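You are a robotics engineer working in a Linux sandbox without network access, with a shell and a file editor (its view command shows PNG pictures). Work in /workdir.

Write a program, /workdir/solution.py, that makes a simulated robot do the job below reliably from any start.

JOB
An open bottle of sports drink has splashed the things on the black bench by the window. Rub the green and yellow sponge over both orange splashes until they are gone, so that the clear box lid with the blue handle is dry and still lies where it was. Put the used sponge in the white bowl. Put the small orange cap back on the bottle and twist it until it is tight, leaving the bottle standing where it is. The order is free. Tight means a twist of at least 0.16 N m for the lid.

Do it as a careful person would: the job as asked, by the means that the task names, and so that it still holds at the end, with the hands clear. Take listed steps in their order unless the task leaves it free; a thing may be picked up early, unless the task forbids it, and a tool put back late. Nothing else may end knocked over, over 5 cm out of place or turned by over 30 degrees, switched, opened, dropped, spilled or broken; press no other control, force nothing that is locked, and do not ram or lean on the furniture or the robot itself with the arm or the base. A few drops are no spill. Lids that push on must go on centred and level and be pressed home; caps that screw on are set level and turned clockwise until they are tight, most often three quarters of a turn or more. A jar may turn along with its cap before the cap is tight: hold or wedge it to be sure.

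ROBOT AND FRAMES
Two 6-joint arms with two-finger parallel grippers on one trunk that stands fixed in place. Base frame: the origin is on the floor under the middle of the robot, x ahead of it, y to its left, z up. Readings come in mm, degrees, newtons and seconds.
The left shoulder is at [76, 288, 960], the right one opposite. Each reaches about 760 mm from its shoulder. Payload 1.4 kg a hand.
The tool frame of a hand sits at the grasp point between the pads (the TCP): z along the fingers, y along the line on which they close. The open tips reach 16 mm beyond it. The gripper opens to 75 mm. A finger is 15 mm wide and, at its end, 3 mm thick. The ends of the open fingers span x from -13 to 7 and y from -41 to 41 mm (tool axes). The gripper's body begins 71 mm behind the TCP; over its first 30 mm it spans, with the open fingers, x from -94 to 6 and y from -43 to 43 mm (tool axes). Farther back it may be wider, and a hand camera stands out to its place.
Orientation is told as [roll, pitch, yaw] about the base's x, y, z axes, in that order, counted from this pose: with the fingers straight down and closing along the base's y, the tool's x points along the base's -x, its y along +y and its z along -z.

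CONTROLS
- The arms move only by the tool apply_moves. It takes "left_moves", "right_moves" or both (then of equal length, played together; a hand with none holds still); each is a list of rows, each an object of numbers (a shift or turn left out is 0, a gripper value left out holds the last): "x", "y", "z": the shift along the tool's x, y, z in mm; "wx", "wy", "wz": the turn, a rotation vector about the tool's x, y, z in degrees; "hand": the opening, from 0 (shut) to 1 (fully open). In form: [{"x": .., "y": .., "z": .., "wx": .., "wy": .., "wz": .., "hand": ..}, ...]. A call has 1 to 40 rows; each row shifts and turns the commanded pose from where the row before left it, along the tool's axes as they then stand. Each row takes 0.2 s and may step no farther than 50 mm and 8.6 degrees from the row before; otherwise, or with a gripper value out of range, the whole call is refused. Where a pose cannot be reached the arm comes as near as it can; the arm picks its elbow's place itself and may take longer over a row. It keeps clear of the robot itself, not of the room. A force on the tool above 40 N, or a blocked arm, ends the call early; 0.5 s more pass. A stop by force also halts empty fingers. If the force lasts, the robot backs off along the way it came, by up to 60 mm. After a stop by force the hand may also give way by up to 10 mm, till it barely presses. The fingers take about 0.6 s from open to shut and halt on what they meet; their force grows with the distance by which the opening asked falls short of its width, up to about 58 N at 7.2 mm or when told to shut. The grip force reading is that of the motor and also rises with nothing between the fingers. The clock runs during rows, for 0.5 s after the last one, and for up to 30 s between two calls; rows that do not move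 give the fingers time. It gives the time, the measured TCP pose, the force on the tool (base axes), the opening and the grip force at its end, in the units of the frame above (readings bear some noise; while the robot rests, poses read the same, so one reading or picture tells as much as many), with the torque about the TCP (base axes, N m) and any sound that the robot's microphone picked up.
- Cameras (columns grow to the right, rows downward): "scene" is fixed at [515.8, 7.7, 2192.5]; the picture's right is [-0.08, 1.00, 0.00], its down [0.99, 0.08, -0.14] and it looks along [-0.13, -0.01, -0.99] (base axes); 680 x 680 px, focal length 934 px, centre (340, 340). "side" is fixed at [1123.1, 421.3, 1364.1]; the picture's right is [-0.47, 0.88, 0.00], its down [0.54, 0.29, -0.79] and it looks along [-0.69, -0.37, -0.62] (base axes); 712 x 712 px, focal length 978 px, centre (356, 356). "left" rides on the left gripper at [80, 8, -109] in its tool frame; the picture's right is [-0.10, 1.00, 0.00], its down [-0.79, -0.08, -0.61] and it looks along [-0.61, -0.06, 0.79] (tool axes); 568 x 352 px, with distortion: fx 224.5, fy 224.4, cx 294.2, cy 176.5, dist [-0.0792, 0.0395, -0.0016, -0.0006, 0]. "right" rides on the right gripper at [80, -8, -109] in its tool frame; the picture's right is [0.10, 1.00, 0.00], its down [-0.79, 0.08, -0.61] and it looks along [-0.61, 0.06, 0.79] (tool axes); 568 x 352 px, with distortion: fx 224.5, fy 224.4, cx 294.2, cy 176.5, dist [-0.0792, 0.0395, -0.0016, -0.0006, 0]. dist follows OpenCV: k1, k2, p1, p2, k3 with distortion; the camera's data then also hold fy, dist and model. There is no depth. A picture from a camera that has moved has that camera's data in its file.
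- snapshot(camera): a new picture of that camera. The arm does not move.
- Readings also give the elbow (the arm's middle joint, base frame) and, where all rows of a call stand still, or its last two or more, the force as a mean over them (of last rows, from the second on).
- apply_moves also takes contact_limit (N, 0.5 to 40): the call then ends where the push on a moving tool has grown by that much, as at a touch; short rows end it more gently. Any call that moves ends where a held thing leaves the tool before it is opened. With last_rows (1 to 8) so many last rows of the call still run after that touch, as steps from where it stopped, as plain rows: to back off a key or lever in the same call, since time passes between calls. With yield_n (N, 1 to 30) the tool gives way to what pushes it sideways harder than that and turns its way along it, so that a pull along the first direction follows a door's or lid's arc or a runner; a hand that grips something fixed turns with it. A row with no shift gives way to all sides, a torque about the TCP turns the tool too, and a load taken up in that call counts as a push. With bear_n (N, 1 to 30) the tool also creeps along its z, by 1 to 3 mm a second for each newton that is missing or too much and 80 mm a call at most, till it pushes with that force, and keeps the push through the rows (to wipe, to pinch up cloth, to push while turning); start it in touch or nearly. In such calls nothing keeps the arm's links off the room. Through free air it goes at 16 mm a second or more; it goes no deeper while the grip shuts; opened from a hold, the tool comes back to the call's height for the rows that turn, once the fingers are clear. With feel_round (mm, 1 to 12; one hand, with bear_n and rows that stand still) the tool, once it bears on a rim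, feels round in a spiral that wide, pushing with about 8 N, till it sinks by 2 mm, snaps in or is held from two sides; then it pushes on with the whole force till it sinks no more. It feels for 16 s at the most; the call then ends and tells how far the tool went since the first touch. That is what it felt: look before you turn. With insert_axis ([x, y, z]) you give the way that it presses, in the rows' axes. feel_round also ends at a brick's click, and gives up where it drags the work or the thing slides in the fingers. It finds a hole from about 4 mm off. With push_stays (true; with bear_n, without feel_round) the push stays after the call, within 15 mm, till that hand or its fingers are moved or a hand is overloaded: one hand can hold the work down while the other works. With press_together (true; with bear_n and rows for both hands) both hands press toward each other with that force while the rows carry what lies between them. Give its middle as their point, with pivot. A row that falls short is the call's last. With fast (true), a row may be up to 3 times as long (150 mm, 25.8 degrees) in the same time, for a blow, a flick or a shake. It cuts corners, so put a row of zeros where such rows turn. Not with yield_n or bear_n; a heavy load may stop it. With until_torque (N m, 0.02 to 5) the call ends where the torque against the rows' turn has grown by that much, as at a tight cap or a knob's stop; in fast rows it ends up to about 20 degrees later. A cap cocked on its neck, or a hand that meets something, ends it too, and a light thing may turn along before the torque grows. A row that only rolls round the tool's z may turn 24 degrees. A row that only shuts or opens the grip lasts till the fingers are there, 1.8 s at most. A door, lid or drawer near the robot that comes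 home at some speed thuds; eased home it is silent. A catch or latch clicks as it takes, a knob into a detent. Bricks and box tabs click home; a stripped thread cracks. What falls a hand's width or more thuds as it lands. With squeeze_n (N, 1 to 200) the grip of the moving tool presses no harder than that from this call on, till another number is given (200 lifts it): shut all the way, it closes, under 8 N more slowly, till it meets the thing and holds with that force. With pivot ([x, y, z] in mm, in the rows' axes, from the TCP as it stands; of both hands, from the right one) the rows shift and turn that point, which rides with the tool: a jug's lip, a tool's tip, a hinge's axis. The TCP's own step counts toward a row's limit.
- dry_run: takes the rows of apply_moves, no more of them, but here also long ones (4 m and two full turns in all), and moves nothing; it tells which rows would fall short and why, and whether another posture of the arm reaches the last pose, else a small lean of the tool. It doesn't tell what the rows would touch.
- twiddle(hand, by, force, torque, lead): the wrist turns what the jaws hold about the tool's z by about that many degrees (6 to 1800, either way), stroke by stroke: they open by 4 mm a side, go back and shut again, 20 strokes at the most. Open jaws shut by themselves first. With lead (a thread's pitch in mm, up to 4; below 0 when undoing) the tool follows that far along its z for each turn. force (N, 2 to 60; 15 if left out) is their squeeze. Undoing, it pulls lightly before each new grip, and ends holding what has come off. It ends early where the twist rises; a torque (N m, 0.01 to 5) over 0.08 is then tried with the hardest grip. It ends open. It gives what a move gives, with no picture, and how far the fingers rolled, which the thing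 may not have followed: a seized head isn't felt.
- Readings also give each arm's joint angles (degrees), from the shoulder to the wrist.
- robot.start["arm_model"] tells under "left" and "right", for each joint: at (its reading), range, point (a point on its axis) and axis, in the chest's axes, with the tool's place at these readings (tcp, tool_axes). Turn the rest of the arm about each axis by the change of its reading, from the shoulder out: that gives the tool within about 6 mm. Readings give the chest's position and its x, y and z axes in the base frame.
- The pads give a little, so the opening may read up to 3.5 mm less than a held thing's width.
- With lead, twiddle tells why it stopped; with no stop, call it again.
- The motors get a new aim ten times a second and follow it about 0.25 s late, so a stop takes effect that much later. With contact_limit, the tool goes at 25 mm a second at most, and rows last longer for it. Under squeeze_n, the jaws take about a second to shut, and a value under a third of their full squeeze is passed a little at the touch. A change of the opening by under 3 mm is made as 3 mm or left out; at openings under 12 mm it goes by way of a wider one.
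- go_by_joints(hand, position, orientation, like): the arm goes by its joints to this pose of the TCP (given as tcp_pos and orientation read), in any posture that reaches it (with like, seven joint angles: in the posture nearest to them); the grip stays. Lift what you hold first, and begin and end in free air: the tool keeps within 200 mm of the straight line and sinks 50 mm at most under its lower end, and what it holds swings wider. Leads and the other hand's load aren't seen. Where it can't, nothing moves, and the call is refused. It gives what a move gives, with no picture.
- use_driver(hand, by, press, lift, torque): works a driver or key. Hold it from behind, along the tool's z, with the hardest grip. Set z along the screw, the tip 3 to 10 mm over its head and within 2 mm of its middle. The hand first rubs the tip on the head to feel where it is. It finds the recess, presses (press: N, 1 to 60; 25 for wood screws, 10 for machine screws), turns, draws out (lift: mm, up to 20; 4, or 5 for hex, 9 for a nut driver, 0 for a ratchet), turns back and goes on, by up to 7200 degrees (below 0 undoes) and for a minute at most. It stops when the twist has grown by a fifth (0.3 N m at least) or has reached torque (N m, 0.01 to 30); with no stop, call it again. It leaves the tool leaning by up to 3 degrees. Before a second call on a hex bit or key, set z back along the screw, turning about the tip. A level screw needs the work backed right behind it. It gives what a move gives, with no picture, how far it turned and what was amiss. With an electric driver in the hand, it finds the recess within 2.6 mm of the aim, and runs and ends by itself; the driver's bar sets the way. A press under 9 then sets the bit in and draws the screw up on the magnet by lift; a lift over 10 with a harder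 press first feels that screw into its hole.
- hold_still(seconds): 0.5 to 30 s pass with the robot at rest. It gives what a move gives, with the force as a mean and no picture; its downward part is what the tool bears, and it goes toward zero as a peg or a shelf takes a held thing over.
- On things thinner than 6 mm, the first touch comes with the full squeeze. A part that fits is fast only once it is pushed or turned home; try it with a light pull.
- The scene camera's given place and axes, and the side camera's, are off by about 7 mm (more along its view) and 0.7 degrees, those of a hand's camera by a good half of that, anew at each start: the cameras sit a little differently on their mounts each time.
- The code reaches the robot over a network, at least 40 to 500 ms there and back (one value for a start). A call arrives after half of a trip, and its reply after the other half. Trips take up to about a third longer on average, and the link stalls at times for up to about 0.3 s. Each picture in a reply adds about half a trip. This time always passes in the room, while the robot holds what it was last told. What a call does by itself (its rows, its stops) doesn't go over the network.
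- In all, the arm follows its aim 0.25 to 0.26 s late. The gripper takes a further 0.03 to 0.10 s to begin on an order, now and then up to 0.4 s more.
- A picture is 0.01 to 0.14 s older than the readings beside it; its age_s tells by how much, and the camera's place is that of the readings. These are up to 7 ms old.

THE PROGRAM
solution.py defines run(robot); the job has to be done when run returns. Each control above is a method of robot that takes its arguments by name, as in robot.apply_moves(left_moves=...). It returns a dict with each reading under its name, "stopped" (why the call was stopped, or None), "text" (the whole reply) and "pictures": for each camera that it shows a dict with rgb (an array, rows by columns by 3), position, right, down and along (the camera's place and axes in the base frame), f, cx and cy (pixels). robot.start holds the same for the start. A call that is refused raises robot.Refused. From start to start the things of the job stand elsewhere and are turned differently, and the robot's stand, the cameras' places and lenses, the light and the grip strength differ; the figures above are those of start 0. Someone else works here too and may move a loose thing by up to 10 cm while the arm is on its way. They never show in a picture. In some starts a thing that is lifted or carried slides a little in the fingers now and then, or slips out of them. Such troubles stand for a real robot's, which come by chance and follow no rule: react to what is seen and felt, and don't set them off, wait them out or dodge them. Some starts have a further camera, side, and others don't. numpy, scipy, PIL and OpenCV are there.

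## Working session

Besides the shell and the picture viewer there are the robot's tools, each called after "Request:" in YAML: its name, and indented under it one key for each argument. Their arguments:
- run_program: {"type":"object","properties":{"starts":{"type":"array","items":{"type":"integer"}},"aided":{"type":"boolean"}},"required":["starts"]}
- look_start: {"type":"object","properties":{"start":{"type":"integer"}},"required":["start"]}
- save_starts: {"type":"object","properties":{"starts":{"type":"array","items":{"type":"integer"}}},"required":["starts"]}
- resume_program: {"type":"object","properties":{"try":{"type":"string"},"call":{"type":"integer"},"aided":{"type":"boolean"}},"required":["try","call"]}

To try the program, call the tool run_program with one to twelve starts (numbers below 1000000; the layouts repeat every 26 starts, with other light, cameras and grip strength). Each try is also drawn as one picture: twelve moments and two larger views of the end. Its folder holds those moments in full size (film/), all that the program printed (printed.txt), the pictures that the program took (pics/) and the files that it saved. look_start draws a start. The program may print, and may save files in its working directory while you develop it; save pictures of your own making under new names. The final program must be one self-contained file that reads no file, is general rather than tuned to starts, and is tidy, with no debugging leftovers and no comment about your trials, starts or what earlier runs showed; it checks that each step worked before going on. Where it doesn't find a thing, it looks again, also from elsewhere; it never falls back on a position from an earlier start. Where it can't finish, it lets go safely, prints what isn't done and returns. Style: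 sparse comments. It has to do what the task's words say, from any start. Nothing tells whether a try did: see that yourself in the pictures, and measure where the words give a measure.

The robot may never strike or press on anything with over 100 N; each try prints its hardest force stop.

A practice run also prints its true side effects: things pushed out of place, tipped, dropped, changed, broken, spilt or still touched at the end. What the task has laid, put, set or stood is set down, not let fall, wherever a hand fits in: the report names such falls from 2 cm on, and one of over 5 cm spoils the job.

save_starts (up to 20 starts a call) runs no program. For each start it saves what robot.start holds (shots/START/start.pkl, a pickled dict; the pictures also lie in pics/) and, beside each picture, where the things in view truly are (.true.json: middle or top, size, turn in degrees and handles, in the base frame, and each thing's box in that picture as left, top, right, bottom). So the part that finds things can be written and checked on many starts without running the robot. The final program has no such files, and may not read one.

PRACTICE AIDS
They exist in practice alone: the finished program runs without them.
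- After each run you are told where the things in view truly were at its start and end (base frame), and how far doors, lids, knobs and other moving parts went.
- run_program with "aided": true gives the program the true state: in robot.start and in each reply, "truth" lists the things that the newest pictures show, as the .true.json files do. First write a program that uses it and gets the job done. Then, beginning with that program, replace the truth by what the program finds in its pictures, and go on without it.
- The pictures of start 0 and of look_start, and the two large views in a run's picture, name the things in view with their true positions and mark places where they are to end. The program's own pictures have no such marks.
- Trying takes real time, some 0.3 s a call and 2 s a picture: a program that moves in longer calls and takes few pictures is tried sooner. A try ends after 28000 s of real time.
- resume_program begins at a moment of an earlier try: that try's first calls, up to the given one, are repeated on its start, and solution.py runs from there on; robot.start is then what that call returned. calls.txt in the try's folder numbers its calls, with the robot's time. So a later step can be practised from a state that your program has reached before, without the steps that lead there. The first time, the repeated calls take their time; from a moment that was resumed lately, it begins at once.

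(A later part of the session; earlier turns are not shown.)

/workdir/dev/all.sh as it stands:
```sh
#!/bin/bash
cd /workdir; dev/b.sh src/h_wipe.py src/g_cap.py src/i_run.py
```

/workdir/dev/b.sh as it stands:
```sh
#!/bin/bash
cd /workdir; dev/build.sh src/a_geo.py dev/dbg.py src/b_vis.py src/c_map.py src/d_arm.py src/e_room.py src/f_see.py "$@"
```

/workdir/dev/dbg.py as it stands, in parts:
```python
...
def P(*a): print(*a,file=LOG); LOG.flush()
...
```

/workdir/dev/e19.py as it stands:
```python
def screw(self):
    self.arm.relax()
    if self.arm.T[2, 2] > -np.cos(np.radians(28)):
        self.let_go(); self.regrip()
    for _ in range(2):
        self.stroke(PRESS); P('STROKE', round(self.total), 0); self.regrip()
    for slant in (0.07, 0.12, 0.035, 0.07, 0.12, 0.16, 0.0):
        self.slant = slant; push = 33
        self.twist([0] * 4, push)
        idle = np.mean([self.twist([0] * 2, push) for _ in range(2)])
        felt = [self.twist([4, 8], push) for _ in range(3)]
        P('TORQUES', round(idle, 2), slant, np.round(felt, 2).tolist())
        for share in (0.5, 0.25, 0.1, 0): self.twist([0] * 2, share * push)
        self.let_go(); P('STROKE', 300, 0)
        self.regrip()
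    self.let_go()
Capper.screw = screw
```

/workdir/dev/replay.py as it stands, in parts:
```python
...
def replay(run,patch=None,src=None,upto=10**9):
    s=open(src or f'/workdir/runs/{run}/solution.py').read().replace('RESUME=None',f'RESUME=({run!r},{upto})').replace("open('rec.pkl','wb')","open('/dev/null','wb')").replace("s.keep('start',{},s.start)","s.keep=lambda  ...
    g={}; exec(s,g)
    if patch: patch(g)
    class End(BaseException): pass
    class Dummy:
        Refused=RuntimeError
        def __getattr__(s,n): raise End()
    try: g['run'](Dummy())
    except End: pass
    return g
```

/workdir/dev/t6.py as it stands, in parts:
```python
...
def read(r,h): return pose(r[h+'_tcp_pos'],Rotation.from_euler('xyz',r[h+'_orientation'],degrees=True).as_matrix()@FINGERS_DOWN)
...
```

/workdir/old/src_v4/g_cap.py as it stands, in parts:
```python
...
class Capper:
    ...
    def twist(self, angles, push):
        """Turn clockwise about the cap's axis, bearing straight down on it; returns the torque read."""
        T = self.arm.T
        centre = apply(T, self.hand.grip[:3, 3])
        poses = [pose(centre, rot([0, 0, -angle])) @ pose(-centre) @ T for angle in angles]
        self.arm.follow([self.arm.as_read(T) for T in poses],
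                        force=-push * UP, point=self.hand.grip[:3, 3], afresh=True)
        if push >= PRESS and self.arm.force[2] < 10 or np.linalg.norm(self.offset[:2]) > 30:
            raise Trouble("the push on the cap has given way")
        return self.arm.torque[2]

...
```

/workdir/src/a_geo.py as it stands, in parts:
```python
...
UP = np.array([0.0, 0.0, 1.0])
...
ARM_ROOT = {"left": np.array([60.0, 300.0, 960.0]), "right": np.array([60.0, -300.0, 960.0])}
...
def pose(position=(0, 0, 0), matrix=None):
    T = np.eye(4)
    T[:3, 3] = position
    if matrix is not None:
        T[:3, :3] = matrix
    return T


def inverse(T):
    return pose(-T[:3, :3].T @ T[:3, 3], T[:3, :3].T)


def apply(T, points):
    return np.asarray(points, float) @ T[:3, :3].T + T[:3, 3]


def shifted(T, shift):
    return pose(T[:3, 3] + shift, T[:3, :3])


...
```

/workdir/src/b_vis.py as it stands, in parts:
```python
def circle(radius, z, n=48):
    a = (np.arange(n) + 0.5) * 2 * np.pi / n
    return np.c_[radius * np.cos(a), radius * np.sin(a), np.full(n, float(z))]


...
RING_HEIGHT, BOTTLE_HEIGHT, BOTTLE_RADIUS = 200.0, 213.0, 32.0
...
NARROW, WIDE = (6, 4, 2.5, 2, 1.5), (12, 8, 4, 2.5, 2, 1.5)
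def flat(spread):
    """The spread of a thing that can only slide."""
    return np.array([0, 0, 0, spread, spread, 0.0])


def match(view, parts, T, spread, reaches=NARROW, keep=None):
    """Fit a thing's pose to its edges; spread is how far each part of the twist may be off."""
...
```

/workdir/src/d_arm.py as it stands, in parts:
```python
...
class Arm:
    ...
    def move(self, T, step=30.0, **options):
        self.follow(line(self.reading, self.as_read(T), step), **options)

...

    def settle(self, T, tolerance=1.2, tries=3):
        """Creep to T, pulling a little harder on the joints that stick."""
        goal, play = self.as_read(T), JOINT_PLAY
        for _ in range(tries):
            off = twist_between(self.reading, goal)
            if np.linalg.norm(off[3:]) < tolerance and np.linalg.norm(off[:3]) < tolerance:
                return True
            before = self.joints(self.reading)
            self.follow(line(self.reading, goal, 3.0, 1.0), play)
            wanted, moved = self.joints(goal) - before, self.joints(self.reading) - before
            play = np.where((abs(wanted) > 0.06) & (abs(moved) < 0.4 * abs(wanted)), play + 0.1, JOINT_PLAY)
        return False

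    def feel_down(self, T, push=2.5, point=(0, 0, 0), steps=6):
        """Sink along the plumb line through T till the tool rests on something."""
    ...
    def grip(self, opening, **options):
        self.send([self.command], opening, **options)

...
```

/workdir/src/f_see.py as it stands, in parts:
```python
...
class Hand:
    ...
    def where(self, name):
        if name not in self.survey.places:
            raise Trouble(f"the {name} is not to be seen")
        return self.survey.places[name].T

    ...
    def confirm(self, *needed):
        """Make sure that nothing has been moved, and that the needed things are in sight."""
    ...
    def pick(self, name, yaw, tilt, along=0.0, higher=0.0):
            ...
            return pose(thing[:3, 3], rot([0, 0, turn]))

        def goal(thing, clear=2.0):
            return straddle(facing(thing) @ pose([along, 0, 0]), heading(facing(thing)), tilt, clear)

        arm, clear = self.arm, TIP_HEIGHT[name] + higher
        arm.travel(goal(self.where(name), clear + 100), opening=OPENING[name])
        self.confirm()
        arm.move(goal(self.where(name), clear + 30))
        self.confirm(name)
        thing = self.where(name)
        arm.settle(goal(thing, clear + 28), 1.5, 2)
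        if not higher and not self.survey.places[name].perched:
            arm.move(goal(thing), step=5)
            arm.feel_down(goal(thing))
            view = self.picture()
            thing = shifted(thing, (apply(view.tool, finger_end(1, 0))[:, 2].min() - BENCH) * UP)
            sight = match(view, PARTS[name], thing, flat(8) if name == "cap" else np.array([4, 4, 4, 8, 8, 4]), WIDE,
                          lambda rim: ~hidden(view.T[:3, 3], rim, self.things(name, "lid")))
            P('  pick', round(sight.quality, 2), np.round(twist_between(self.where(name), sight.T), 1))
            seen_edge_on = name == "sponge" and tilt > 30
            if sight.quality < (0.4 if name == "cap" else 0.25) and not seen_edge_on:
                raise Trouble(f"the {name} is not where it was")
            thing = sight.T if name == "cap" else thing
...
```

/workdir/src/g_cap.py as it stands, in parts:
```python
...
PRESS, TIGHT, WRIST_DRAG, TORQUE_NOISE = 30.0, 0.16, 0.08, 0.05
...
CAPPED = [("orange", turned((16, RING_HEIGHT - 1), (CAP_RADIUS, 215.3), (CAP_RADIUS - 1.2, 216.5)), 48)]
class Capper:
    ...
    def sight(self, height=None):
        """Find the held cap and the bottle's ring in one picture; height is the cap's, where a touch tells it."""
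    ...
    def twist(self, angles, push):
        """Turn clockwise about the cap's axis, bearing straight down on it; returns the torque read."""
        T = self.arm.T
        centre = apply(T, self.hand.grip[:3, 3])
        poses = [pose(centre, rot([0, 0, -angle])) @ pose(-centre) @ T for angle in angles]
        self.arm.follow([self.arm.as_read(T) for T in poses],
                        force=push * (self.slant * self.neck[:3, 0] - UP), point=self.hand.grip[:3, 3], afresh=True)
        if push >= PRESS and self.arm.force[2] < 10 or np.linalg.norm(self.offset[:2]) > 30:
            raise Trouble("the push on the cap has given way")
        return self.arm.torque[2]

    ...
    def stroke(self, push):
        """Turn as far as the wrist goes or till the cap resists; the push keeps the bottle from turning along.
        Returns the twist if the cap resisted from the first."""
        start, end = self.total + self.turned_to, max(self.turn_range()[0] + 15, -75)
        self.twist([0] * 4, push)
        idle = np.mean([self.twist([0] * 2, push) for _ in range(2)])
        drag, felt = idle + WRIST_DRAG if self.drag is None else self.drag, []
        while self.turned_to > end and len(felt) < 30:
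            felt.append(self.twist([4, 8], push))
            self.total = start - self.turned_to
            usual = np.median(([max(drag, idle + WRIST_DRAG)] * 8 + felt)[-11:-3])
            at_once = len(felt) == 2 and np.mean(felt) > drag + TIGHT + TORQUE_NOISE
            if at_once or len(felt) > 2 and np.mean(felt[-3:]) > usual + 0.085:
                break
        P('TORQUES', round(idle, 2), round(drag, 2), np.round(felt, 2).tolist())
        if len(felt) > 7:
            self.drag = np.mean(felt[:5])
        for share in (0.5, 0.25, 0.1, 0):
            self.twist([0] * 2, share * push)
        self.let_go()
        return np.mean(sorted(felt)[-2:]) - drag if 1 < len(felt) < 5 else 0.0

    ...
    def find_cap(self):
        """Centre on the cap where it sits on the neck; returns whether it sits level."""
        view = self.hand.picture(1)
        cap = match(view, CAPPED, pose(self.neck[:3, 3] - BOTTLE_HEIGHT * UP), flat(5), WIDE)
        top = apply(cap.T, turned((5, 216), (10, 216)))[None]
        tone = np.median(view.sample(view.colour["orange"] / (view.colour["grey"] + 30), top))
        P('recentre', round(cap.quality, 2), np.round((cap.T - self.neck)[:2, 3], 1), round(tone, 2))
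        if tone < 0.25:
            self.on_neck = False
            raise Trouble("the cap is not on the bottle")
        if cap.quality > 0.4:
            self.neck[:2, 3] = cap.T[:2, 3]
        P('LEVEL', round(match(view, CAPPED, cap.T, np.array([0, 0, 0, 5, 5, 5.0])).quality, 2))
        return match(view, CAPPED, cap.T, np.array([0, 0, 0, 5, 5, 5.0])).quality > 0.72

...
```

```bash
cd /workdir; python dev/t39.py 045 | cut -c1-250; sed -n '/^#256/,$p' runs/045_start2126/log.txt | grep -v "pred\|cand" | cut -c1-200 | head -70
```

```text
045_start2126    r430 rel 13 bottle  5 drift [-0. -1.] pivot - hand [-2.2  0.3] F [ 1.1 -0.9 29.6] 0.02 0.07 [0.36, 0.38, 0.35]
045_start2126    r430 rel  1 bottle 17 drift [3. 1.] pivot [  3. -10.] hand [2.6 2.1] F [-1.  -0.4 28.5] -0.06 0.12 [0.26, 0.33, 0.36]
045_start2126    r433 rel  0 bottle 19 drift [-1. -4.] pivot [-12.   3.] hand [-4.9 -1.7] F [ 1.5 -0.5 27.8] 0.02 0.035 [0.35, 0.34, 0.24]
045_start2126    r432 rel  0 bottle 18 drift [-1. -3.] pivot [-9.  3.] hand [-2.8 -1. ] F [ 1.1  0.1 29.1] -0.0 0.07 [0.39, 0.33, 0.35]
045_start2126    r431 rel  0 bottle 19 drift [ 1. -3.] pivot [-9. -3.] hand [-2.6 -1. ] F [ 0.2 -0.3 29.2] -0.02 0.12 [0.36, 0.34, 0.29]
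045_start2126    r432 rel  0 bottle 18 drift [ 3. -2.] pivot [ -6. -10.] hand [-0.8  0.9] F [-1.6 -0.1 27.6] -0.02 0.16 [0.41, 0.27, 0.33]
045_start2126    r431 rel  0 bottle 21 drift [-4. -7.] pivot [-19.  11.] hand [-10.3  -3.5] F [ 3.1  0.2 27.3] -0.04 0.0 [0.17, 0.19, 0.18]
#256  r 1 {'squeeze_n': 40.0} t455 [490.3 -288.3 665.1] [-2.5 -16.4 87.6] F [-5.9 -1.5 3.4] M [-0.01 -0.01 0] op 30.4 39.6  (490,-287,650,-105,0) (490,-287,547,-15,0) 
#257  r 4  t476 [488 -290 659.8] [-2.5 -16 87.4] F [-0.7 0.9 26.4] M [0.15 0.57 -0.03] op 30.4 40.0  (490,-287,650,-105,0) (490,-287,546,-15,0) 
#258  r 2  t478 [486.3 -288.8 658.8] [-2.4 -16 87.4] F [1.2 -1.6 30.6] M [0.22 0.45 0.06] op 30.4 39.6  (490,-287,650,-105,0) (490,-287,546,-15,0) 
#259  r 2  t479 [486.3 -288.8 658.5] [-2.4 -16.1 87.3] F [0.5 -0.3 31] M [0.22 0.39 -0.01] op 30.6 40.0  (490,-287,650,-105,0) (490,-287,546,-15,0) 
#260  r 2  t480 [485.6 -289.4 659] [-3 -16.3 80.5] F [1.4 -0.5 28.2] M [0.25 0.62 0.36] op 30.6 38.9  (490,-287,650,-111,0) (490,-287,546,-15,0) 
#261  r 2  t481 [484.9 -289.1 658.9] [-3.6 -16.5 74.1] F [1.3 -1.4 29] M [0.19 0.48 0.38] op 30.6 39.9  (490,-287,650,-117,0) (490,-287,546,-15,0) 
#262  r 2  t483 [484.1 -288.6 659] [-4.1 -16.6 68.1] F [1 -0.6 29] M [0.23 0.42 0.35] op 30.6 40.0  (490,-288,650,-123,0) (490,-288,546,-20,0) 
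TORQUES 0.02 0.07 [0.36, 0.38, 0.35]
#263  r 2  t484 [487.6 -288.7 662.5] [-4.7 -16.9 68.6] F [-0.6 -0.2 17.1] M [0.15 0.35 0.12] op 30.6 40.6  (490,-288,650,-123,0) (490,-288,546,-20,0) 
#264  r 2  t485 [488.3 -289.1 664.1] [-4.9 -17 68.8] F [-2 -0.5 7.3] M [-0.02 0.01 0.01] op 30.8 40.3  (490,-288,650,-123,0) (490,-288,546,-20,0) 
#265  r 2  t486 [489.1 -289.1 665.2] [-4.9 -17.1 68.8] F [-0.2 -0.4 2.5] M [0.03 0.02 -0.01] op 30.6 40.1  (490,-288,650,-123,0) (490,-288,546,-20,0) 
#266  r 2  t488 [489.3 -290 665.6] [-4.9 -17.1 68.7] F [1.2 0.6 -1.8] M [-0.01 0.03 -0.04] op 30.6 40.3  (490,-288,650,-123,0) (490,-288,546,-20,0) 
#267  r 1  t489 [489.2 -289.7 665.5] [-4.9 -17.1 68.8] F [1 0.5 -0.6] M [0 0.01 0.02] op 47.6 0.0  (490,-288,650,-123,0) (490,-288,546,-20,0) 
#268  r 7  t491 [486.8 -289.1 689.7] [-4.5 -16.9 68.7] F [4.3 0.3 -3.2] M [0 -0.03 0.02] op 47.6 0.1  (490,-288,650,-123,0) (490,-288,546,-20,0) 
STROKE 300 0
#269  r 30  t498 [490.1 -289.1 692.4] [-2.7 -16.5 87.6] F [0 -0.2 1.6] M [-0.01 0 -0.03] op 47.6 0.1  (490,-288,650,-123,0) (490,-288,546,-20,0) 
#270  r 5  t500 [491.4 -288.5 686.3] [-3.1 -16.4 87.8] F [-2 0.2 1] M [0.02 0.04 0.02] op 47.6 0.1  (490,-288,650,-123,0) (490,-288,546,-20,0) 
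#271 snap right
recentre 0.96 [-0.4 -1.5] 0.66
LEVEL 0.98
#272  r 7  t503 [489.7 -290.7 667.2] [-2.9 -16.4 87.6] F [-1.6 1.9 2.3] M [0.03 0.04 0] op 47.6 0.0  (490,-288,650,-123,0) (490,-288,546,-20,0) 
#273 snap right
recentre 0.96 [0.7 0. ] 0.57
LEVEL 0.96
#274  r 2  t505 [488.9 -290.7 665.3] [-2.6 -16.4 87.5] F [-6 0.8 3.4] M [0 -0.02 -0.03] op 47.6 0.1  (490,-288,650,-123,0) (490,-288,546,-20,0) 
#275  r 2  t506 [489.2 -290.8 665.3] [-2.5 -16.4 87.5] F [-3.2 0.3 2] M [0.03 0.01 -0.03] op 47.6 0.0  (490,-288,650,-123,0) (490,-288,546,-20,0) 
#276  r 2  t507 [488.1 -290.5 665.3] [-2.1 -16.2 87.4] F [-4.5 0.1 2.4] M [0.09 -0.02 0.02] op 47.6 0.1  (490,-288,650,-123,0) (490,-288,546,-20,0) 
#277  r 1 {'squeeze_n': 40.0} t509 [489.1 -290.2 665.5] [-2.3 -16.2 87.6] F [-3.4 -0.1 3.1] M [0.04 0.08 -0.02] op 30.4 39.9  (488,-287,650,-123,0) (489,-287,547,-20,0) 
#278  r 4  t511 [488.9 -291.5 660.7] [-2.7 -15.9 87.6] F [-1.8 0.2 27.9] M [0.18 0.54 -0.01] op 30.4 39.4  (490,-288,650,-123,0) (490,-288,546,-20,0) 
#279  r 2  t512 [488.3 -291.3 660] [-2.8 -15.9 87.6] F [0 0.4 28.8] M [0.21 0.63 -0.04] op 30.4 39.5  (490,-288,650,-123,0) (490,-288,546,-20,0) 
#280  r 2  t513 [487.8 -291.5 659.7] [-2.8 -15.9 87.5] F [-0.2 1.5 29.9] M [0.18 0.58 -0.08] op 30.4 40.3  (490,-288,650,-123,0) (490,-288,546,-20,0) 
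#281  r 2  t514 [489.4 -291.3 660.3] [-3.8 -16.3 81.4] F [-1.1 -2.1 27.6] M [0.08 0.54 0.26] op 30.4 40.0  (491,-287,650,-128,0) (491,-287,546,-25,0) 
#282  r 2  t516 [489.6 -290.1 660] [-4.6 -16.7 75.3] F [-0.7 -0.5 27.5] M [0.17 0.66 0.33] op 30.4 39.8  (492,-287,650,-134,0) (492,-287,546,-31,0) 
#283  r 2  t517 [490.3 -289.3 660.4] [-5.4 -17.1 69] F [-2.8 -1.5 28.6] M [0.12 0.57 0.36] op 30.4 40.6  (493,-287,650,-141,0) (493,-287,546,-37,0) 
TORQUES -0.06 0.12 [0.26, 0.33, 0.36]
#284  r 2  t518 [491.1 -288.4 662.9] [-5.8 -17.3 69.4] F [-1 -0.6 15.1] M [0.09 0.49 0.09] op 30.4 40.2  (493,-287,650,-141,0) (493,-287,546,-37,0) 
#285  r 2  t520 [491.6 -287.9 664.4] [-6 -17.5 69.5] F [3.8 0.4 7.8] M [0.05 0.42 0.1] op 30.4 40.5  (493,-287,650,-141,0) (493,-287,547,-38,0) 
#286  r 2  t521 [490.9 -287.8 665.3] [-6 -17.6 69.4] F [3.9 -0.1 1.9] M [0.03 0.24 0.04] op 30.4 40.6  (492,-287,650,-141,1) (493,-287,547,-38,0) 
#287  r 2  t522 [490.9 -287.6 666] [-5.9 -17.8 69.3] F [6 0 -1.1] M [0.01 0.15 -0.01] op 30.4 39.5  (491,-286,650,-141,1) (492,-287,547,-38,1) 
#288  r 1  t524 [490.5 -288.3 665.8] [-5.9 -17.8 69.2] F [1.8 0.1 -0.2] M [0 0.03 -0.01] op 48.4 0.0  (493,-287,650,-141,0) (493,-287,546,-38,0) 
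#289  r 7  t526 [488.2 -289.1 690.8] [-5.5 -17.6 69] F [5.5 0.8 -4.5] M [0.04 -0.07 -0.04] op 48.4 0.0  (493,-287,650,-141,0) (493,-287,546,-38,0) 
STROKE 300 0
#290  r 30  t533 [488.3 -291.6 692.6] [-2.3 -16.5 87.1] F [-2.4 1.2 0.4] M [0 -0.02 -0.05] op 48.4 0.2  (493,-287,650,-141,0) (493,-287,546,-38,0) 
#291  r 5  t535 [488.6 -291 686] [-2.4 -16.5 87.5] F [-3 0.4 2] M [0.04 0.06 -0.01] op 48.4 0.1  (493,-287,650,-141,0) (493,-287,546,-38,0) 
#292 snap right
recentre 0.92 [3.  0.6] 0.65
LEVEL 0.94
#293  r 7  t538 [491.6 -290.8 666.8] [-2.5 -16.5 87.6] F [-3.2 -0.2 2] M [0 0.06 -0.05] op 48.4 0.1  (493,-287,650,-141,0) (493,-287,546,-38,0) 
#294 snap right
recentre 0.81 [-0.1 -0.1] 0.57
LEVEL 0.96
#295  r 2  t539 [491.6 -290.6 666.8] [-2.5 -16.5 87.6] F [-2.1 -0.9 2.1] M [0.02 0.03 0.01] op 48.4 0.1  (493,-287,650,-141,0) (493,-287,546,-38,0) 
#296  r 2  t541 [492.4 -290.3 666.4] [-2.6 -16.5 87.7] F [-3.9 -0.1 2.7] M [0.03 0 0.04] op 48.4 0.0  (493,-287,650,-141,0) (493,-287,546,-38,0) 
#297  r 2  t542 [493.4 -291.5 665.6] [-2.8 -16.1 87.2] F [-0.3 0.9 0] M [-0.03 0.06 0.01] op 48.4 0.1  (493,-287,650,-141,0) (493,-287,546,-38,0) 
#298  r 1 {'squeeze_n': 40.0} t543 [493.6 -290.5 665.3] [-2.7 -16 87.3] F [-6.2 0.1 3.3] M [0.04 -0.08 0.02] op 30.4 39.5  (493,-287,650,-141,0) (493,-287,547,-38,0) 
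#299  r 4  t545 [489 -292 659.5] [-2.5 -15.8 87.3] F [1.9 -0.4 26.1] M [0.23 0.28 0.01] op 30.4 39.6  (493,-287,650,-141,0) (493,-287,546,-38,0) 
#300  r 2  t546 [488.8 -292.7 658.7] [-2.9 -15.8 87.3] F [1.3 -1 29] M [0.21 0.31 0.03] op 30.4 39.7  (493,-287,650,-141,0) (493,-287,546,-38,0) 
#301  r 2  t548 [488.6 -293 658.7] [-3.1 -15.8 87.3] F [1.5 -0.3 28.7] M [0.29 0.45 0] op 30.4 39.6  (493,-287,650,-141,0) (493,-287,546,-38,0) 
#302  r 2  t549 [487.6 -292.6 659.1] [-3.8 -16.1 81.3] F [1.6 -0.4 27.7] M [0.19 0.4 0.35] op 30.4 39.8  (493,-287,650,-147,0) (493,-287,546,-44,0) 
#303  r 2  t550 [485.9 -292.9 658.9] [-4.5 -16.4 75.4] F [1.8 -0.4 27.8] M [0.25 0.44 0.34] op 30.4 39.2  (492,-289,650,-153,0) (493,-289,546,-50,0) 
#304  r 2  t551 [483.8 -294.8 659.1] [-4.9 -16.7 68.3] F [1.3 -0.4 26] M [0.29 0.38 0.24] op 30.4 39.6  (491,-291,650,-160,0) (492,-291,547,-57,0) 
TORQUES 0.02 0.035 [0.35, 0.34, 0.24]
#305  r 2  t553 [487.4 -295.4 662.3] [-5.8 -17 68.6] F [-0.6 -0.4 17.9] M [0.21 0.37 0.02] op 30.4 39.8  (491,-291,650,-161,1) (491,-291,547,-57,0) 
#306  r 2  t554 [488 -295.4 664.4] [-6 -17.3 68.8] F [3.1 -1.1 6.9] M [0.06 0.25 0.02] op 30.4 40.2  (490,-291,650,-161,1) (491,-291,547,-58,0) 
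#307  r 2  t555 [487.8 -295.4 665.3] [-6.3 -17.4 68.8] F [3.2 0.4 3.1] M [0.07 0.26 0.02] op 30.4 39.9  (490,-291,650,-161,1) (491,-291,547,-58,0) 
#308  r 2  t557 [487.6 -295.8 665.9] [-6.4 -17.6 68.9] F [3.7 0.5 -0.4] M [0.02 0.16 -0.03] op 30.4 40.2  (489,-291,650,-161,1) (490,-291,547,-58,1) 
#309  r 1  t558 [487 -295.7 665.6] [-6.4 -17.5 68.8] F [2.3 0 -1] M [0.03 0.02 0] op 48.4 0.1  (492,-291,650,-161,0) (492,-291,546,-58,0) 
#310  r 7  t560 [483.7 -295.9 689.7] [-6 -17.4 68.7] F [3.5 -0.2 -2.6] M [0 -0.03 -0.05] op 48.4 0.1  (492,-291,650,-161,0) (492,-291,546,-58,0) 
STROKE 300 0
#311  r 30  t567 [490.2 -291.8 693.1] [-2.4 -16.5 87.3] F [-4.2 1 1.8] M [-0.03 -0.04 -0.04] op 48.4 0.2  (492,-291,650,-161,0) (492,-291,546,-58,0) 
```

```bash
cd /workdir; for r in 044_start3378 044_start2163 044_start3152; do echo $r; sed -n '/SEATED/,$p' runs/$r/log.txt | grep "squeeze_n\|STROKE" | cut -c1-60; done
sed -i 's/(0.07, 0.12, 0.035, 0.07, 0.12, 0.16, 0.0)/(0.04, 0.08, 0.0, 0.04, 0.08, 0.12, 0.0, -0.04)/' dev/e19.py
```

```text
044_start3378
STROKE 166 0.0
#202  r 1 {'squeeze_n': 40.0} t289 [377.5 -315.4 662.3] [3.6
STROKE 263 0.0
#230  r 1 {'squeeze_n': 40.0} t323 [377.1 -315.9 661.6] [3.8
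STROKE 275 0.31
044_start2163
STROKE 160 0.0
#227  r 1 {'squeeze_n': 40.0} t335 [404.8 -178.2 662.5] [2.6
STROKE 265 0.0
#256  r 1 {'squeeze_n': 40.0} t371 [405.2 -177.3 662.9] [2.7
STROKE 278 0.28
044_start3152
STROKE 165 0.0
#195  r 1 {'squeeze_n': 40.0} t330 [369.8 -285.1 663.8] [3.6
STROKE 260 0.0
#224  r 1 {'squeeze_n': 40.0} t372 [369.2 -285.2 663] [4.1 -
STROKE 273 0.21
```

```bash
cd /workdir; dev/b.sh src/h_wipe.py src/g_cap.py src/i_run.py dev/e19.py; sed -i "s/^RESUME=None/RESUME=('044_start3378',230)/" solution.py
```

```text
1592 solution.py
```

Request:
resume_program:
  try: "044_start3378"
  call: 230
  aided: true

```text
start 3378: the program ran to its end; ended at 557 s after 160 calls; force stops 0; side effects: none; picture: runs/046_start3378/film.png
truly, at the start (base frame, mm): sponge middle [474.0, 90.0, 456.0]; plastic bowl middle [420.0, -60.0, 463.0], turned 90.0 degrees; orange sports drink bottle middle [384.0, -312.0, 546.0], turned 50.0 degrees
truly, at the end (base frame, mm): sponge middle [421.0, -59.0, 463.0]; plastic bowl middle [420.0, -60.0, 463.0], turned 90.0 degrees; orange sports drink bottle middle [382.0, -323.0, 546.0], turned -80.0 degrees; lid middle [382.0, -323.0, 650.0], turned 153.0 degrees; bench box carry handle middle [433.0, 330.0, 458.0], turned to -0.0 degrees (shut 0.0, open 92.0); box lid middle [420.0, 330.0, 447.0], turned 90.0 degrees
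truly, parts that move: bench box carry handle turns from 0 (shut) to 92 (open) degrees: -0 at the start, -0 to -0 on the way, -0 at the end; bench box left latch turns from 0 (shut) to 150 (open) degrees: 148 at the start, 148 to 148 on the way, 148 at the end
The lid is dry.
The sponge is in the bowl.
The cap is on, turned by 263 degrees and twisted with 0.00 N m.
```

```bash
cd /workdir; sed -i "s/^RESUME=.*/RESUME=('044_start2163',256)/" solution.py
```

```text
(no output)
```

Request:
resume_program:
  try: "044_start2163"
  call: 256
  aided: true

```text
start 2163: the program ran to its end; ended at 624 s after 167 calls; force stops 0; side effects: none; picture: runs/047_start2163/film.png
truly, at the start (base frame, mm): sponge middle [491.0, 133.0, 456.0]; plastic bowl middle [489.0, -27.0, 463.0], turned -87.0 degrees; orange sports drink bottle middle [407.0, -173.0, 546.0], turned -3.0 degrees; lid middle [530.0, -150.0, 447.0], turned 90.0 degrees
truly, at the end (base frame, mm): sponge middle [490.0, -27.0, 463.0]; plastic bowl middle [489.0, -27.0, 463.0], turned -87.0 degrees; orange sports drink bottle middle [378.0, -191.0, 546.0], turned -151.0 degrees; lid middle [378.0, -191.0, 650.0], turned 77.0 degrees; bench box carry handle middle [483.0, 380.0, 458.0], turned to -0.0 degrees (shut 0.0, open 92.0); box lid middle [470.0, 380.0, 447.0], turned 90.0 degrees
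truly, parts that move: bench box carry handle turns from 0 (shut) to 92 (open) degrees: -0 at the start, -0 to -0 on the way, -0 at the end; bench box left latch turns from 0 (shut) to 150 (open) degrees: 148 at the start, 148 to 148 on the way, 148 at the end
The lid is dry.
The sponge is in the bowl.
The cap is on, turned by 265 degrees and twisted with 0.00 N m.
```

```bash
cd /workdir; python dev/t39.py 046 047 | cut -c1-250
```

```text
046_start3378    r320 rel  8 bottle 10 drift [-3. -2.] pivot [-12.  17.] hand [-4.2  0.5] F [-0.9 -0.4 28.8] 0.12 0.04 [0.34, 0.34, 0.36]
046_start3378    r317 rel  0 bottle 18 drift [1. 0.] pivot [ 0. -3.] hand [-1.3  1.7] F [-1.3 -0.2 28.6] 0.06 0.08 [0.44, 0.44, 0.45]
046_start3378    r318 rel  0 bottle 17 drift [-3. -1.] pivot [-4. 10.] hand [-3.4 -1. ] F [-0.1  0.1 30. ] 0.03 0.0 [0.45, 0.37, 0.44]
046_start3378    r315 rel  1 bottle 17 drift [ 0. -2.] pivot [-7. -0.] hand [-3.5 -0.7] F [-0.3  0.7 28.6] 0.04 0.04 [0.39, 0.38, 0.36]
046_start3378    r315 rel  0 bottle 17 drift [4. 1.] pivot [  4. -13.] hand [1.3 2.3] F [-1.8  0.9 29.1] 0.11 0.08 [0.36, 0.51, 0.42]
046_start3378    r317 rel  0 bottle 17 drift [5. 2.] pivot [  8. -17.] hand [2.  2.5] F [-3.2  1.3 28.8] 0.06 0.12 [0.33, 0.33, 0.39]
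046_start3378    r321 rel  1 bottle 16 drift [ 1. -3.] pivot [-11.  -4.] hand [-0.5 -1.5] F [ 1.2  0.8 28.4] -0.04 0.0 [0.39, 0.44, 0.45]
046_start3378    r322 rel  1 bottle 17 drift [ 1. -5.] pivot [-17.  -4.] hand [-0.7 -4. ] F [ 1.5  1.7 29.2] 0.01 -0.04 [0.33, 0.35, 0.39]
047_start2163    r365 rel  8 bottle  9 drift [-1.  0.] pivot [2. 6.] hand [-3.1 -0.4] F [-0.6 -0.1 30.7] 0.04 0.04 [0.41, 0.43, 0.43]
047_start2163    r364 rel  0 bottle 17 drift [0. 0.] pivot [0. 0.] hand [-1.6  0.8] F [-1.2 -0.7 30.5] 0.08 0.08 [0.42, 0.42, 0.47]
047_start2163    r363 rel  0 bottle 20 drift [-4. -3.] pivot [-8. 12.] hand [-7.3 -2.9] F [ 1.4 -2.2 30.3] 0.08 0.0 [0.5, 0.4, 0.25]
047_start2163    r359 rel  0 bottle 17 drift [-2. -0.] pivot [-1.  7.] hand [-3.4 -0.3] F [ 0.4 -1.4 31.4] 0.12 0.04 [0.42, 0.36, 0.44]
047_start2163    r357 rel  1 bottle 17 drift [-3.  1.] pivot [ 3. 10.] hand [-3.2  1.9] F [-0.5 -1.4 30.2] 0.1 0.08 [0.47, 0.34, 0.44]
047_start2163    r354 rel  0 bottle 19 drift [-3.  3.] pivot [10.  9.] hand [-2.7  3.3] F [-2.1 -1.8 30.4] 0.14 0.12 [0.42, 0.34, 0.34]
047_start2163    r350 rel -1 bottle 21 drift [-7. -4.] pivot [-10.  19.] hand [-10.6  -1.3] F [ 0.7 -1.7 31.1] 0.12 0.0 [0.26, 0.29, 0.16]
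047_start2163    r341 rel  0 bottle 21 drift [-7. -2.] pivot [-5. 19.] hand [-10.7   1.7] F [ 2.9 -1.7 30.2] 0.1 -0.04 [0.2, 0.2, 0.29]
```

```bash
cd /workdir; for r in runs/044_* runs/041_* runs/040_*; do echo $r; grep TORQUES $r/log.txt | cut -c9-200; done 2>/dev/null | head -130
```

```text
runs/044_start1329
0.11 0.19 [0.16, 0.13, 0.2, 0.17, 0.1, 0.14, 0.13, 0.09, 0.12, 0.13, 0.12, 0.11, 0.03, 0.03, 0.08, 0.03, 0.04, 0.0, -0.01, -0.03, 0.02, 0.04]
0.09 0.15 [0.15, 0.16, 0.13, 0.17, 0.17, 0.16, 0.12, 0.17, 0.04, 0.15, 0.23, 0.28, 0.34]
0.14 0.16 [0.23, 0.28, 0.18, 0.23, 0.2, 0.35, 0.31, 0.34]
runs/044_start2126
-0.04 0.04 [0.07, 0.11, 0.07, 0.11, 0.09, 0.09, 0.1, 0.06, 0.13, 0.12, 0.11, 0.08, 0.06, 0.1, 0.06, 0.09, 0.09, 0.09, 0.1, 0.07, 0.08, 0.09]
0.03 0.09 [0.1, 0.05, 0.09, 0.11, 0.09, 0.12, 0.08, 0.11, 0.02, 0.15, 0.19, 0.22]
-0.0 0.09 [0.17, 0.27, 0.22]
-0.02 0.09 [0.22, 0.22, 0.3]
-0.03 0.09 [0.26, 0.18, 0.21]
runs/044_start2141
-0.06 0.02 [0.09, 0.06, 0.06, 0.1, 0.1, 0.08, 0.03, 0.1, 0.07, 0.13, 0.08, 0.14, 0.1, 0.1, 0.13, 0.16, 0.09, 0.11, 0.09, 0.1, 0.2, 0.14]
-0.02 0.08 [0.05, 0.02, 0.05, 0.07, 0.09, 0.08, 0.07, 0.08, 0.11, 0.08, 0.18, 0.24]
-0.11 0.06 [0.22, 0.29, 0.32]
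runs/044_start2163
0.01 0.09 [0.13, 0.12, 0.08, 0.13, 0.12, 0.1, 0.11, 0.03, 0.08, 0.1, 0.09, 0.05, 0.06, -0.04, 0.07, 0.06, 0.03, -0.1, 0.02, 0.06, 0.01]
0.04 0.12 [0.09, 0.17, 0.1, 0.01, 0.07, 0.11, 0.15, 0.14, 0.13, 0.09, 0.08, 0.19, 0.23, 0.2]
0.04 0.09 [0.36, 0.37]
runs/044_start306
-0.05 0.03 [0.04, 0.14, 0.07, 0.12, 0.09, 0.05, 0.05, 0.09, 0.1, 0.1, 0.11, 0.1, 0.04, 0.1, 0.12, 0.09, 0.12, 0.12, 0.07, 0.1, 0.08, 0.01]
0.01 0.09 [0.09, 0.12, 0.09, 0.08, 0.08, 0.03, 0.09, 0.09, 0.13, 0.12, 0.16, 0.22, 0.28]
-0.05 0.09 [0.29, 0.31, 0.36]
runs/044_start3152
0.06 0.14 [0.12, 0.1, 0.14, 0.07, 0.16, 0.13, 0.11, 0.15, 0.08, 0.13, 0.13, 0.09, 0.07, 0.08, 0.09, 0.07, 0.04, 0.07, -0.03, 0.01, 0.0, 0.05]
0.08 0.12 [0.19, 0.14, 0.17, 0.12, 0.1, 0.14, 0.12, 0.04, 0.12, 0.14, 0.16, 0.17, 0.3]
0.08 0.14 [0.33, 0.38]
runs/044_start3378
0.07 0.15 [0.14, 0.11, 0.16, 0.12, 0.13, 0.12, 0.09, 0.15, 0.15, 0.12, 0.13, 0.09, 0.07, 0.06, 0.12, 0.06, 0.01, 0.06, 0.07, 0.0, 0.05, 0.05]
0.12 0.13 [0.11, 0.06, 0.17, 0.1, 0.15, 0.13, 0.14, 0.1, 0.05, 0.12, 0.18, 0.24, 0.36]
0.04 0.12 [0.42, 0.43]
runs/044_start686305
-0.02 0.06 [0.04, 0.05, 0.06, 0.05, 0.03, 0.03, 0.13, 0.07, 0.04, 0.09, 0.1, 0.13, 0.11, 0.07, 0.09, 0.09, 0.1, 0.06, 0.1, 0.13, 0.07, 0.08]
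-0.06 0.05 [0.04, 0.08, 0.04, 0.08, 0.07, 0.09, 0.1, 0.12, 0.11, 0.15, 0.21, 0.28]
-0.04 0.06 [0.28, 0.31]
runs/044_start686331
-0.05 0.03 [0.05, 0.05, 0.07, 0.05, 0.08, 0.11, 0.11, 0.15, 0.13, 0.15, 0.08, 0.1, 0.14, 0.12, 0.1, 0.09, 0.1, 0.11, 0.13, 0.15, 0.13, 0.14]
-0.01 0.06 [0.07, 0.02, 0.08, 0.05, 0.07, 0.01, 0.05, 0.12, 0.07, 0.1, 0.17, 0.17]
-0.08 0.06 [0.22, 0.31, 0.29]
runs/044_start686357
-0.02 0.06 [0.07, 0.07, 0.04, 0.08, 0.08, 0.07, 0.12, 0.12, 0.11, 0.05, 0.13, 0.13, 0.1, 0.11, 0.09, 0.12, 0.14, 0.15, 0.13, 0.14, 0.13, 0.08]
-0.04 0.07 [0.04, 0.05, 0.11, 0.04, 0.08, 0.08, 0.04, 0.04, 0.12, 0.04, 0.14, 0.24, 0.23]
-0.07 0.06 [0.28, 0.29]
runs/041_start3120
0.04 0.12 [0.14, 0.09, 0.08, 0.11, 0.09, 0.08, 0.08, 0.09, 0.12, 0.1, 0.11, 0.06, 0.05, 0.03, 0.01, 0.06, 0.06, 0.03, 0.1, 0.0, 0.07]
0.05 0.1 [0.07, 0.1, 0.06, 0.05, 0.09, 0.11, 0.05, 0.05, 0.12, 0.1, 0.12, 0.16, 0.28]
0.04 0.07 [0.27, 0.37]
runs/041_start3152
0.0 0.08 [0.09, 0.1, 0.11, 0.14, 0.17, 0.16, 0.08, 0.08, 0.15, 0.08, 0.11, 0.1, 0.07, 0.03, 0.06, 0.06, 0.02, 0.06, 0.03, 0.02, 0.03]
0.02 0.12 [0.1, 0.1, 0.17, 0.15, 0.15, 0.12, 0.18, 0.2, 0.13, 0.16, 0.18, 0.08, 0.22, 0.27, 0.25]
0.11 0.13 [0.4, 0.47]
runs/041_start3179
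-0.04 0.04 [0.04, 0.03, 0.09, 0.04, 0.09, 0.06, 0.07, 0.08, 0.11, 0.1, -0.01, 0.08, 0.08, 0.06, 0.01, 0.08, 0.06, 0.11, 0.06, 0.05, 0.05, 0.06]
-0.05 0.06 [0.08, 0.06, 0.08, 0.1, 0.13, 0.08, 0.1, 0.09, 0.1, 0.1, 0.04, 0.15, 0.22, 0.25]
0.01 0.09 [0.29, 0.35]
runs/041_start3208
0.02 0.1 [0.07, 0.08, 0.1, 0.06, 0.08, 0.11, 0.1, 0.12, 0.08, 0.1, 0.1, 0.05, 0.03, 0.06, 0.05, 0.04, 0.05, 0.11, 0.05, 0.08, 0.1]
0.04 0.08 [0.08, 0.06, 0.03, 0.07, 0.12, 0.09, 0.13, 0.08, 0.08, 0.06, 0.08, 0.18, 0.21, 0.33]
-0.04 0.07 [0.29, 0.34]
runs/041_start3235
0.0 0.08 [0.11, 0.07, 0.11, -0.01, 0.11, 0.07, 0.08, 0.11, 0.11, 0.1, 0.12, 0.13, 0.11, 0.06, 0.09, 0.04, 0.07, 0.03, 0.06, 0.06, 0.06, 0.06]
-0.08 0.08 [0.09, 0.1, 0.08, 0.1, 0.07, 0.1, 0.09, 0.13, 0.06, 0.0, 0.14, 0.21, 0.27]
-0.09 0.09 [0.28, 0.39]
runs/041_start3265
0.04 0.12 [0.07, 0.13, 0.14, 0.12, 0.16, 0.13, 0.15, 0.11, 0.14, 0.13, 0.21, 0.11, 0.17, 0.06, 0.1, 0.07, 0.04, 0.11, 0.07, 0.08, 0.07, 0.06]
0.04 0.12 [0.09, 0.13, 0.15, 0.15, 0.15, 0.14, 0.14, 0.2, 0.12, 0.15, 0.22, 0.26, 0.23]
0.03 0.13 [0.44, 0.41]
runs/041_start3292
-0.02 0.06 [0.08, 0.07, 0.07, 0.02, 0.07, 0.1, 0.06, 0.11, 0.08, 0.03, 0.05, 0.08, 0.07, 0.13, 0.09, 0.11, 0.11, 0.08, 0.03, 0.09, 0.13, 0.06]
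-0.05 0.06 [0.08, 0.02, 0.05, 0.09, 0.05, 0.06, 0.08, 0.09, 0.07, 0.07, 0.21, 0.26]
0.14 0.06 [0.3, 0.3]
runs/041_start3323
0.02 0.11 [0.11, 0.16, 0.11, 0.11, 0.11, 0.11, 0.17, 0.12, 0.13, 0.01, 0.09, 0.09, 0.04, 0.08, 0.02, 0.05, 0.06, 0.04, 0.01, 0.02, 0.01]
0.01 0.12 [0.16, 0.16, 0.13, 0.12, 0.18, 0.13, 0.17, 0.15, 0.14, 0.11, 0.09, 0.19, 0.31, 0.28]
0.07 0.15 [0.33, 0.47]
runs/041_start3351
0.02 0.1 [0.07, 0.02, 0.07, 0.11, 0.09, 0.0, 0.08, 0.1, 0.09, 0.11, 0.09, 0.06, 0.07, 0.07, 0.06, 0.07, 0.05, 0.05, -0.04, 0.02, 0.01, -0.09]
0.0 0.07 [0.11, 0.06, 0.06, 0.12, 0.11, 0.08, 0.11, 0.12, 0.09, 0.11, 0.11, 0.12, 0.31, 0.3]
0.02 0.09 [0.32, 0.3]
runs/041_start3378
0.1 0.18 [0.13, 0.16, 0.14, 0.18, 0.18, 0.13, 0.11, 0.13, 0.1, 0.11, 0.09, 0.09, 0.07, 0.12, 0.06, 0.11, 0.08, 0.04, 0.07, 0.05, 0.0, 0.05]
0.05 0.16 [0.17, 0.12, 0.17, 0.15, 0.13, 0.12, 0.13, 0.13, 0.13, 0.15, 0.16, 0.24, 0.17, 0.31]
0.05 0.15 [0.36, 0.43]
runs/040_start2083
0.04 0.12 [0.15, 0.13, 0.1, 0.15, 0.18, 0.14, 0.17, 0.16, 0.14, 0.09, 0.08, 0.0, 0.06, 0.05, 0.02, 0.04, -0.01, 0.03, 0.05, 0.01, -0.02, 0.02]
0.1 0.14 [0.14, 0.12, 0.13, 0.14, 0.11, 0.15, 0.18, 0.1, 0.16, 0.11, 0.14, 0.21, 0.21, 0.2, 0.33]
0.05 0.13 [0.41, 0.39]
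runs/040_start2126
-0.01 0.07 [-0.01, 0.07, 0.11, 0.06, 0.1, 0.06, 0.08, 0.05, 0.13, 0.13, 0.1, 0.15, 0.13, 0.09, 0.09, 0.13, 0.06, 0.08, 0.09, 0.09, 0.1, 0.09]
-0.02 0.07 [0.1, 0.05, 0.09, 0.09, 0.11, 0.1, 0.08, 0.12, 0.12, 0.09, 0.15, 0.21, 0.31]
-0.04 0.09 [0.37, 0.29]
runs/040_start2141
-0.06 0.02 [0.03, 0.1, 0.05, 0.08, 0.09, 0.09, 0.06, 0.07, 0.08, 0.09, 0.13, 0.1, 0.09, 0.14, 0.1, 0.13, 0.17, 0.17, 0.09, 0.15, 0.09, 0.12]
-0.04 0.07 [0.01, 0.09, 0.04, 0.07, 0.05, 0.12, 0.1, 0.05, 0.04, 0.08, 0.13, 0.2, 0.26]
0.02 0.05 [0.22, 0.27, 0.25]
-0.08 0.05 [0.25, 0.32]
runs/040_start2163
0.08 0.16 [0.1, 0.14, 0.11, 0.05, 0.11, 0.13, 0.14, 0.07, 0.06, 0.09, 0.09, 0.07, 0.09, 0.07, 0.04, 0.04, 0.06, 0.01, 0.0, -0.03, 0.02, -0.03]
0.0 0.1 [0.1, 0.09, 0.1, 0.09, 0.13, 0.03, 0.09, 0.1, 0.11, 0.11, 0.15, 0.2, 0.16, 0.25]
0.05 0.1 [0.37, 0.51]
runs/040_start2188
-0.0 0.08 [0.12, 0.09, 0.1, 0.12, 0.07, 0.13, 0.03, 0.12, 0.06, 0.02, 0.07, 0.07, 0.04, 0.08, 0.04, 0.02, 0.08, 0.06, -0.01, 0.09, 0.09, 0.04]
0.04 0.1 [0.1, 0.09, 0.09, 0.13, 0.12, 0.14, 0.14, 0.08, 0.1, 0.08, 0.15, 0.25, 0.29]
0.06 0.11 [0.35, 0.44]
runs/040_start2218
-0.01 0.08 [0.14, 0.13, 0.1, 0.08, 0.08, 0.13, 0.14, 0.15, 0.12, 0.14, 0.14, 0.07, 0.16, 0.1, 0.11, 0.1, 0.13, 0.09, 0.1, 0.04, 0.07, 0.08]
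0.04 0.11 [0.12, 0.14, 0.13, 0.08, 0.08, 0.07, 0.11, 0.12, 0.12, 0.14, 0.09, 0.22, 0.25, 0.31]
0.04 0.11 [0.36, 0.43]
runs/040_start2255
0.06 0.14 [0.11, 0.12, 0.12, 0.16, 0.08, 0.13, 0.16, 0.09, 0.08, 0.09, 0.1, 0.1, 0.08, 0.07, 0.04, 0.04, 0.06, 0.07, 0.05, 0.1, 0.03, 0.01]
0.0 0.12 [0.1, 0.12, 0.1, 0.14, 0.13, 0.13, 0.07, 0.06, 0.08, 0.1, 0.24, 0.28]
0.07 0.12 [0.28, 0.36, 0.33]
runs/040_start2263
0.06 0.14 [0.13, 0.11, 0.16, 0.17, 0.08, 0.12, 0.11, 0.12, 0.08, 0.12, 0.13, 0.1, 0.1, 0.08, 0.12, 0.1, 0.08, 0.13, 0.06, 0.08, 0.07, 0.05]
0.0 0.13 [0.12, 0.13, 0.14, 0.14, 0.12, 0.08, 0.11, 0.11, 0.1, 0.14, 0.16, 0.24, 0.31]
0.01 0.13 [0.37, 0.44]
runs/040_start2300
0.0 0.08 [0.04, 0.03, 0.1, 0.07, 0.05, 0.09, 0.07, 0.07, 0.1, 0.07, 0.06, 0.1, 0.08, 0.05, 0.06, 0.09, 0.04, 0.13, 0.06, 0.08, 0.0, 0.07]
-0.06 0.06 [0.07, 0.05, 0.05, 0.08, 0.07, 0.04, 0.07, 0.14, 0.09, 0.08, 0.15, 0.23, 0.25]
-0.02 0.06 [0.32, 0.31]
runs/040_start2316
0.02 0.1 [0.13, 0.08, 0.13, 0.12, 0.14, 0.1, 0.11, 0.11, 0.14, 0.1, 0.09, 0.13, 0.08, 0.09, 0.07, 0.0, 0.04, 0.05, 0.03, 0.0, -0.01, 0.02]
0.05 0.12 [0.12, 0.11, 0.08, 0.15, 0.1, 0.13, 0.13, 0.11, 0.11, 0.09, 0.2, 0.14, 0.2, 0.3]
0.06 0.11 [0.44, 0.41]
```

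```bash
cd /workdir; cp old/src_v4/g_cap.py src/g_cap.py; python - <<'E'
s=open('src/g_cap.py').read()
def rep(a,b):
    global s
    assert s.count(a)==1,a
    s=s.replace(a,b)
rep('''        """Turn clockwise about the cap's axis, bearing straight down on it; returns the torque read."""
        T = self.arm.T
        centre = apply(T, self.hand.grip[:3, 3])
''','''        """Turn clockwise about the cap's axis, bearing down on it; returns the torque read.
        The push is aimed a little outward, since a stretched arm gives way inward and would drag the bottle."""
        T = self.arm.T
        centre = apply(T, self.hand.grip[:3, 3])
        slant = np.interp(np.linalg.norm((centre - ARM_ROOT["right"])[:2]), (300, 440), (0.035, 0.095))
''')
rep("force=-push * UP, point=self.hand.grip[:3, 3], afresh=True)","force=push * (slant * self.neck[:3, 0] - UP), point=self.hand.grip[:3, 3], afresh=True)")
rep('''        drag, felt = idle + WRIST_DRAG if self.drag is None else self.drag, []
        while self.turned_to > end and len(felt) < 30:
''','''        drag = idle + WRIST_DRAG if self.drag is None else self.drag
        felt, most = [], 4 if self.total > 250 else 30
        while self.turned_to > end and len(felt) < most:
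''')
rep('''        cap = match(view, CAPPED, pose(self.neck[:3, 3] - BOTTLE_HEIGHT * UP), flat(5), WIDE)
''','''        guesses = self.neck[:3, 3] - BOTTLE_HEIGHT * UP + np.vstack([np.zeros(3), circle(12, 0, 6)])
        cap = max((match(view, CAPPED, pose(guess), flat(5), WIDE) for guess in guesses), key=lambda sight: sight.good)
''')
open('src/g_cap.py','w').write(s)

s=open('src/f_see.py').read()
rep('''        arm.move(goal(self.where(name), clear + 30))
        self.confirm(name)
        thing = self.where(name)
        arm.settle(goal(thing, clear + 28), 1.5, 2)
        if not higher and not self.survey.places[name].perched:
            arm.move(goal(thing), step=5)
            arm.feel_down(goal(thing))
''','''        arm.move(goal(self.where(name), clear + 48))
        self.confirm(name)
        thing, on_bench = self.where(name), not higher and not self.survey.places[name].perched
        arm.descend([goal(thing, clear + 36), goal(thing, clear + 26), goal(thing, 2 if on_bench else clear + 4)])
        if on_bench:
            arm.feel_down(goal(thing))
''')
open('src/f_see.py','w').write(s)
s=open('src/d_arm.py').read()
rep('''    def settle(self''','''    def descend(self, poses):
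        """Pass through the poses without turning back, aiming off by as much as the one before was missed."""
        lead = np.zeros(3)
        for T in poses:
            self.move(shifted(T, lead), step=5)
            lead += 0.7 * (T - self.T)[:3, 3] * [1, 1, 0]
            P('   descend', np.round((inverse(T) @ self.T)[:3, 3], 1))

    def settle(self''')
open('src/d_arm.py','w').write(s)
E
grep -n "settle(" src/*; dev/all.sh
```

```text
src/d_arm.py:128:    def settle(self, T, tolerance=1.2, tries=3):
src/f_see.py:185:        arm.settle(goal(thing, clear), 1.5)
src/g_cap.py:230:        self.arm.settle(self.aim([0, 0, -SEAT_DEPTH]), 1.5)
1586 solution.py
```

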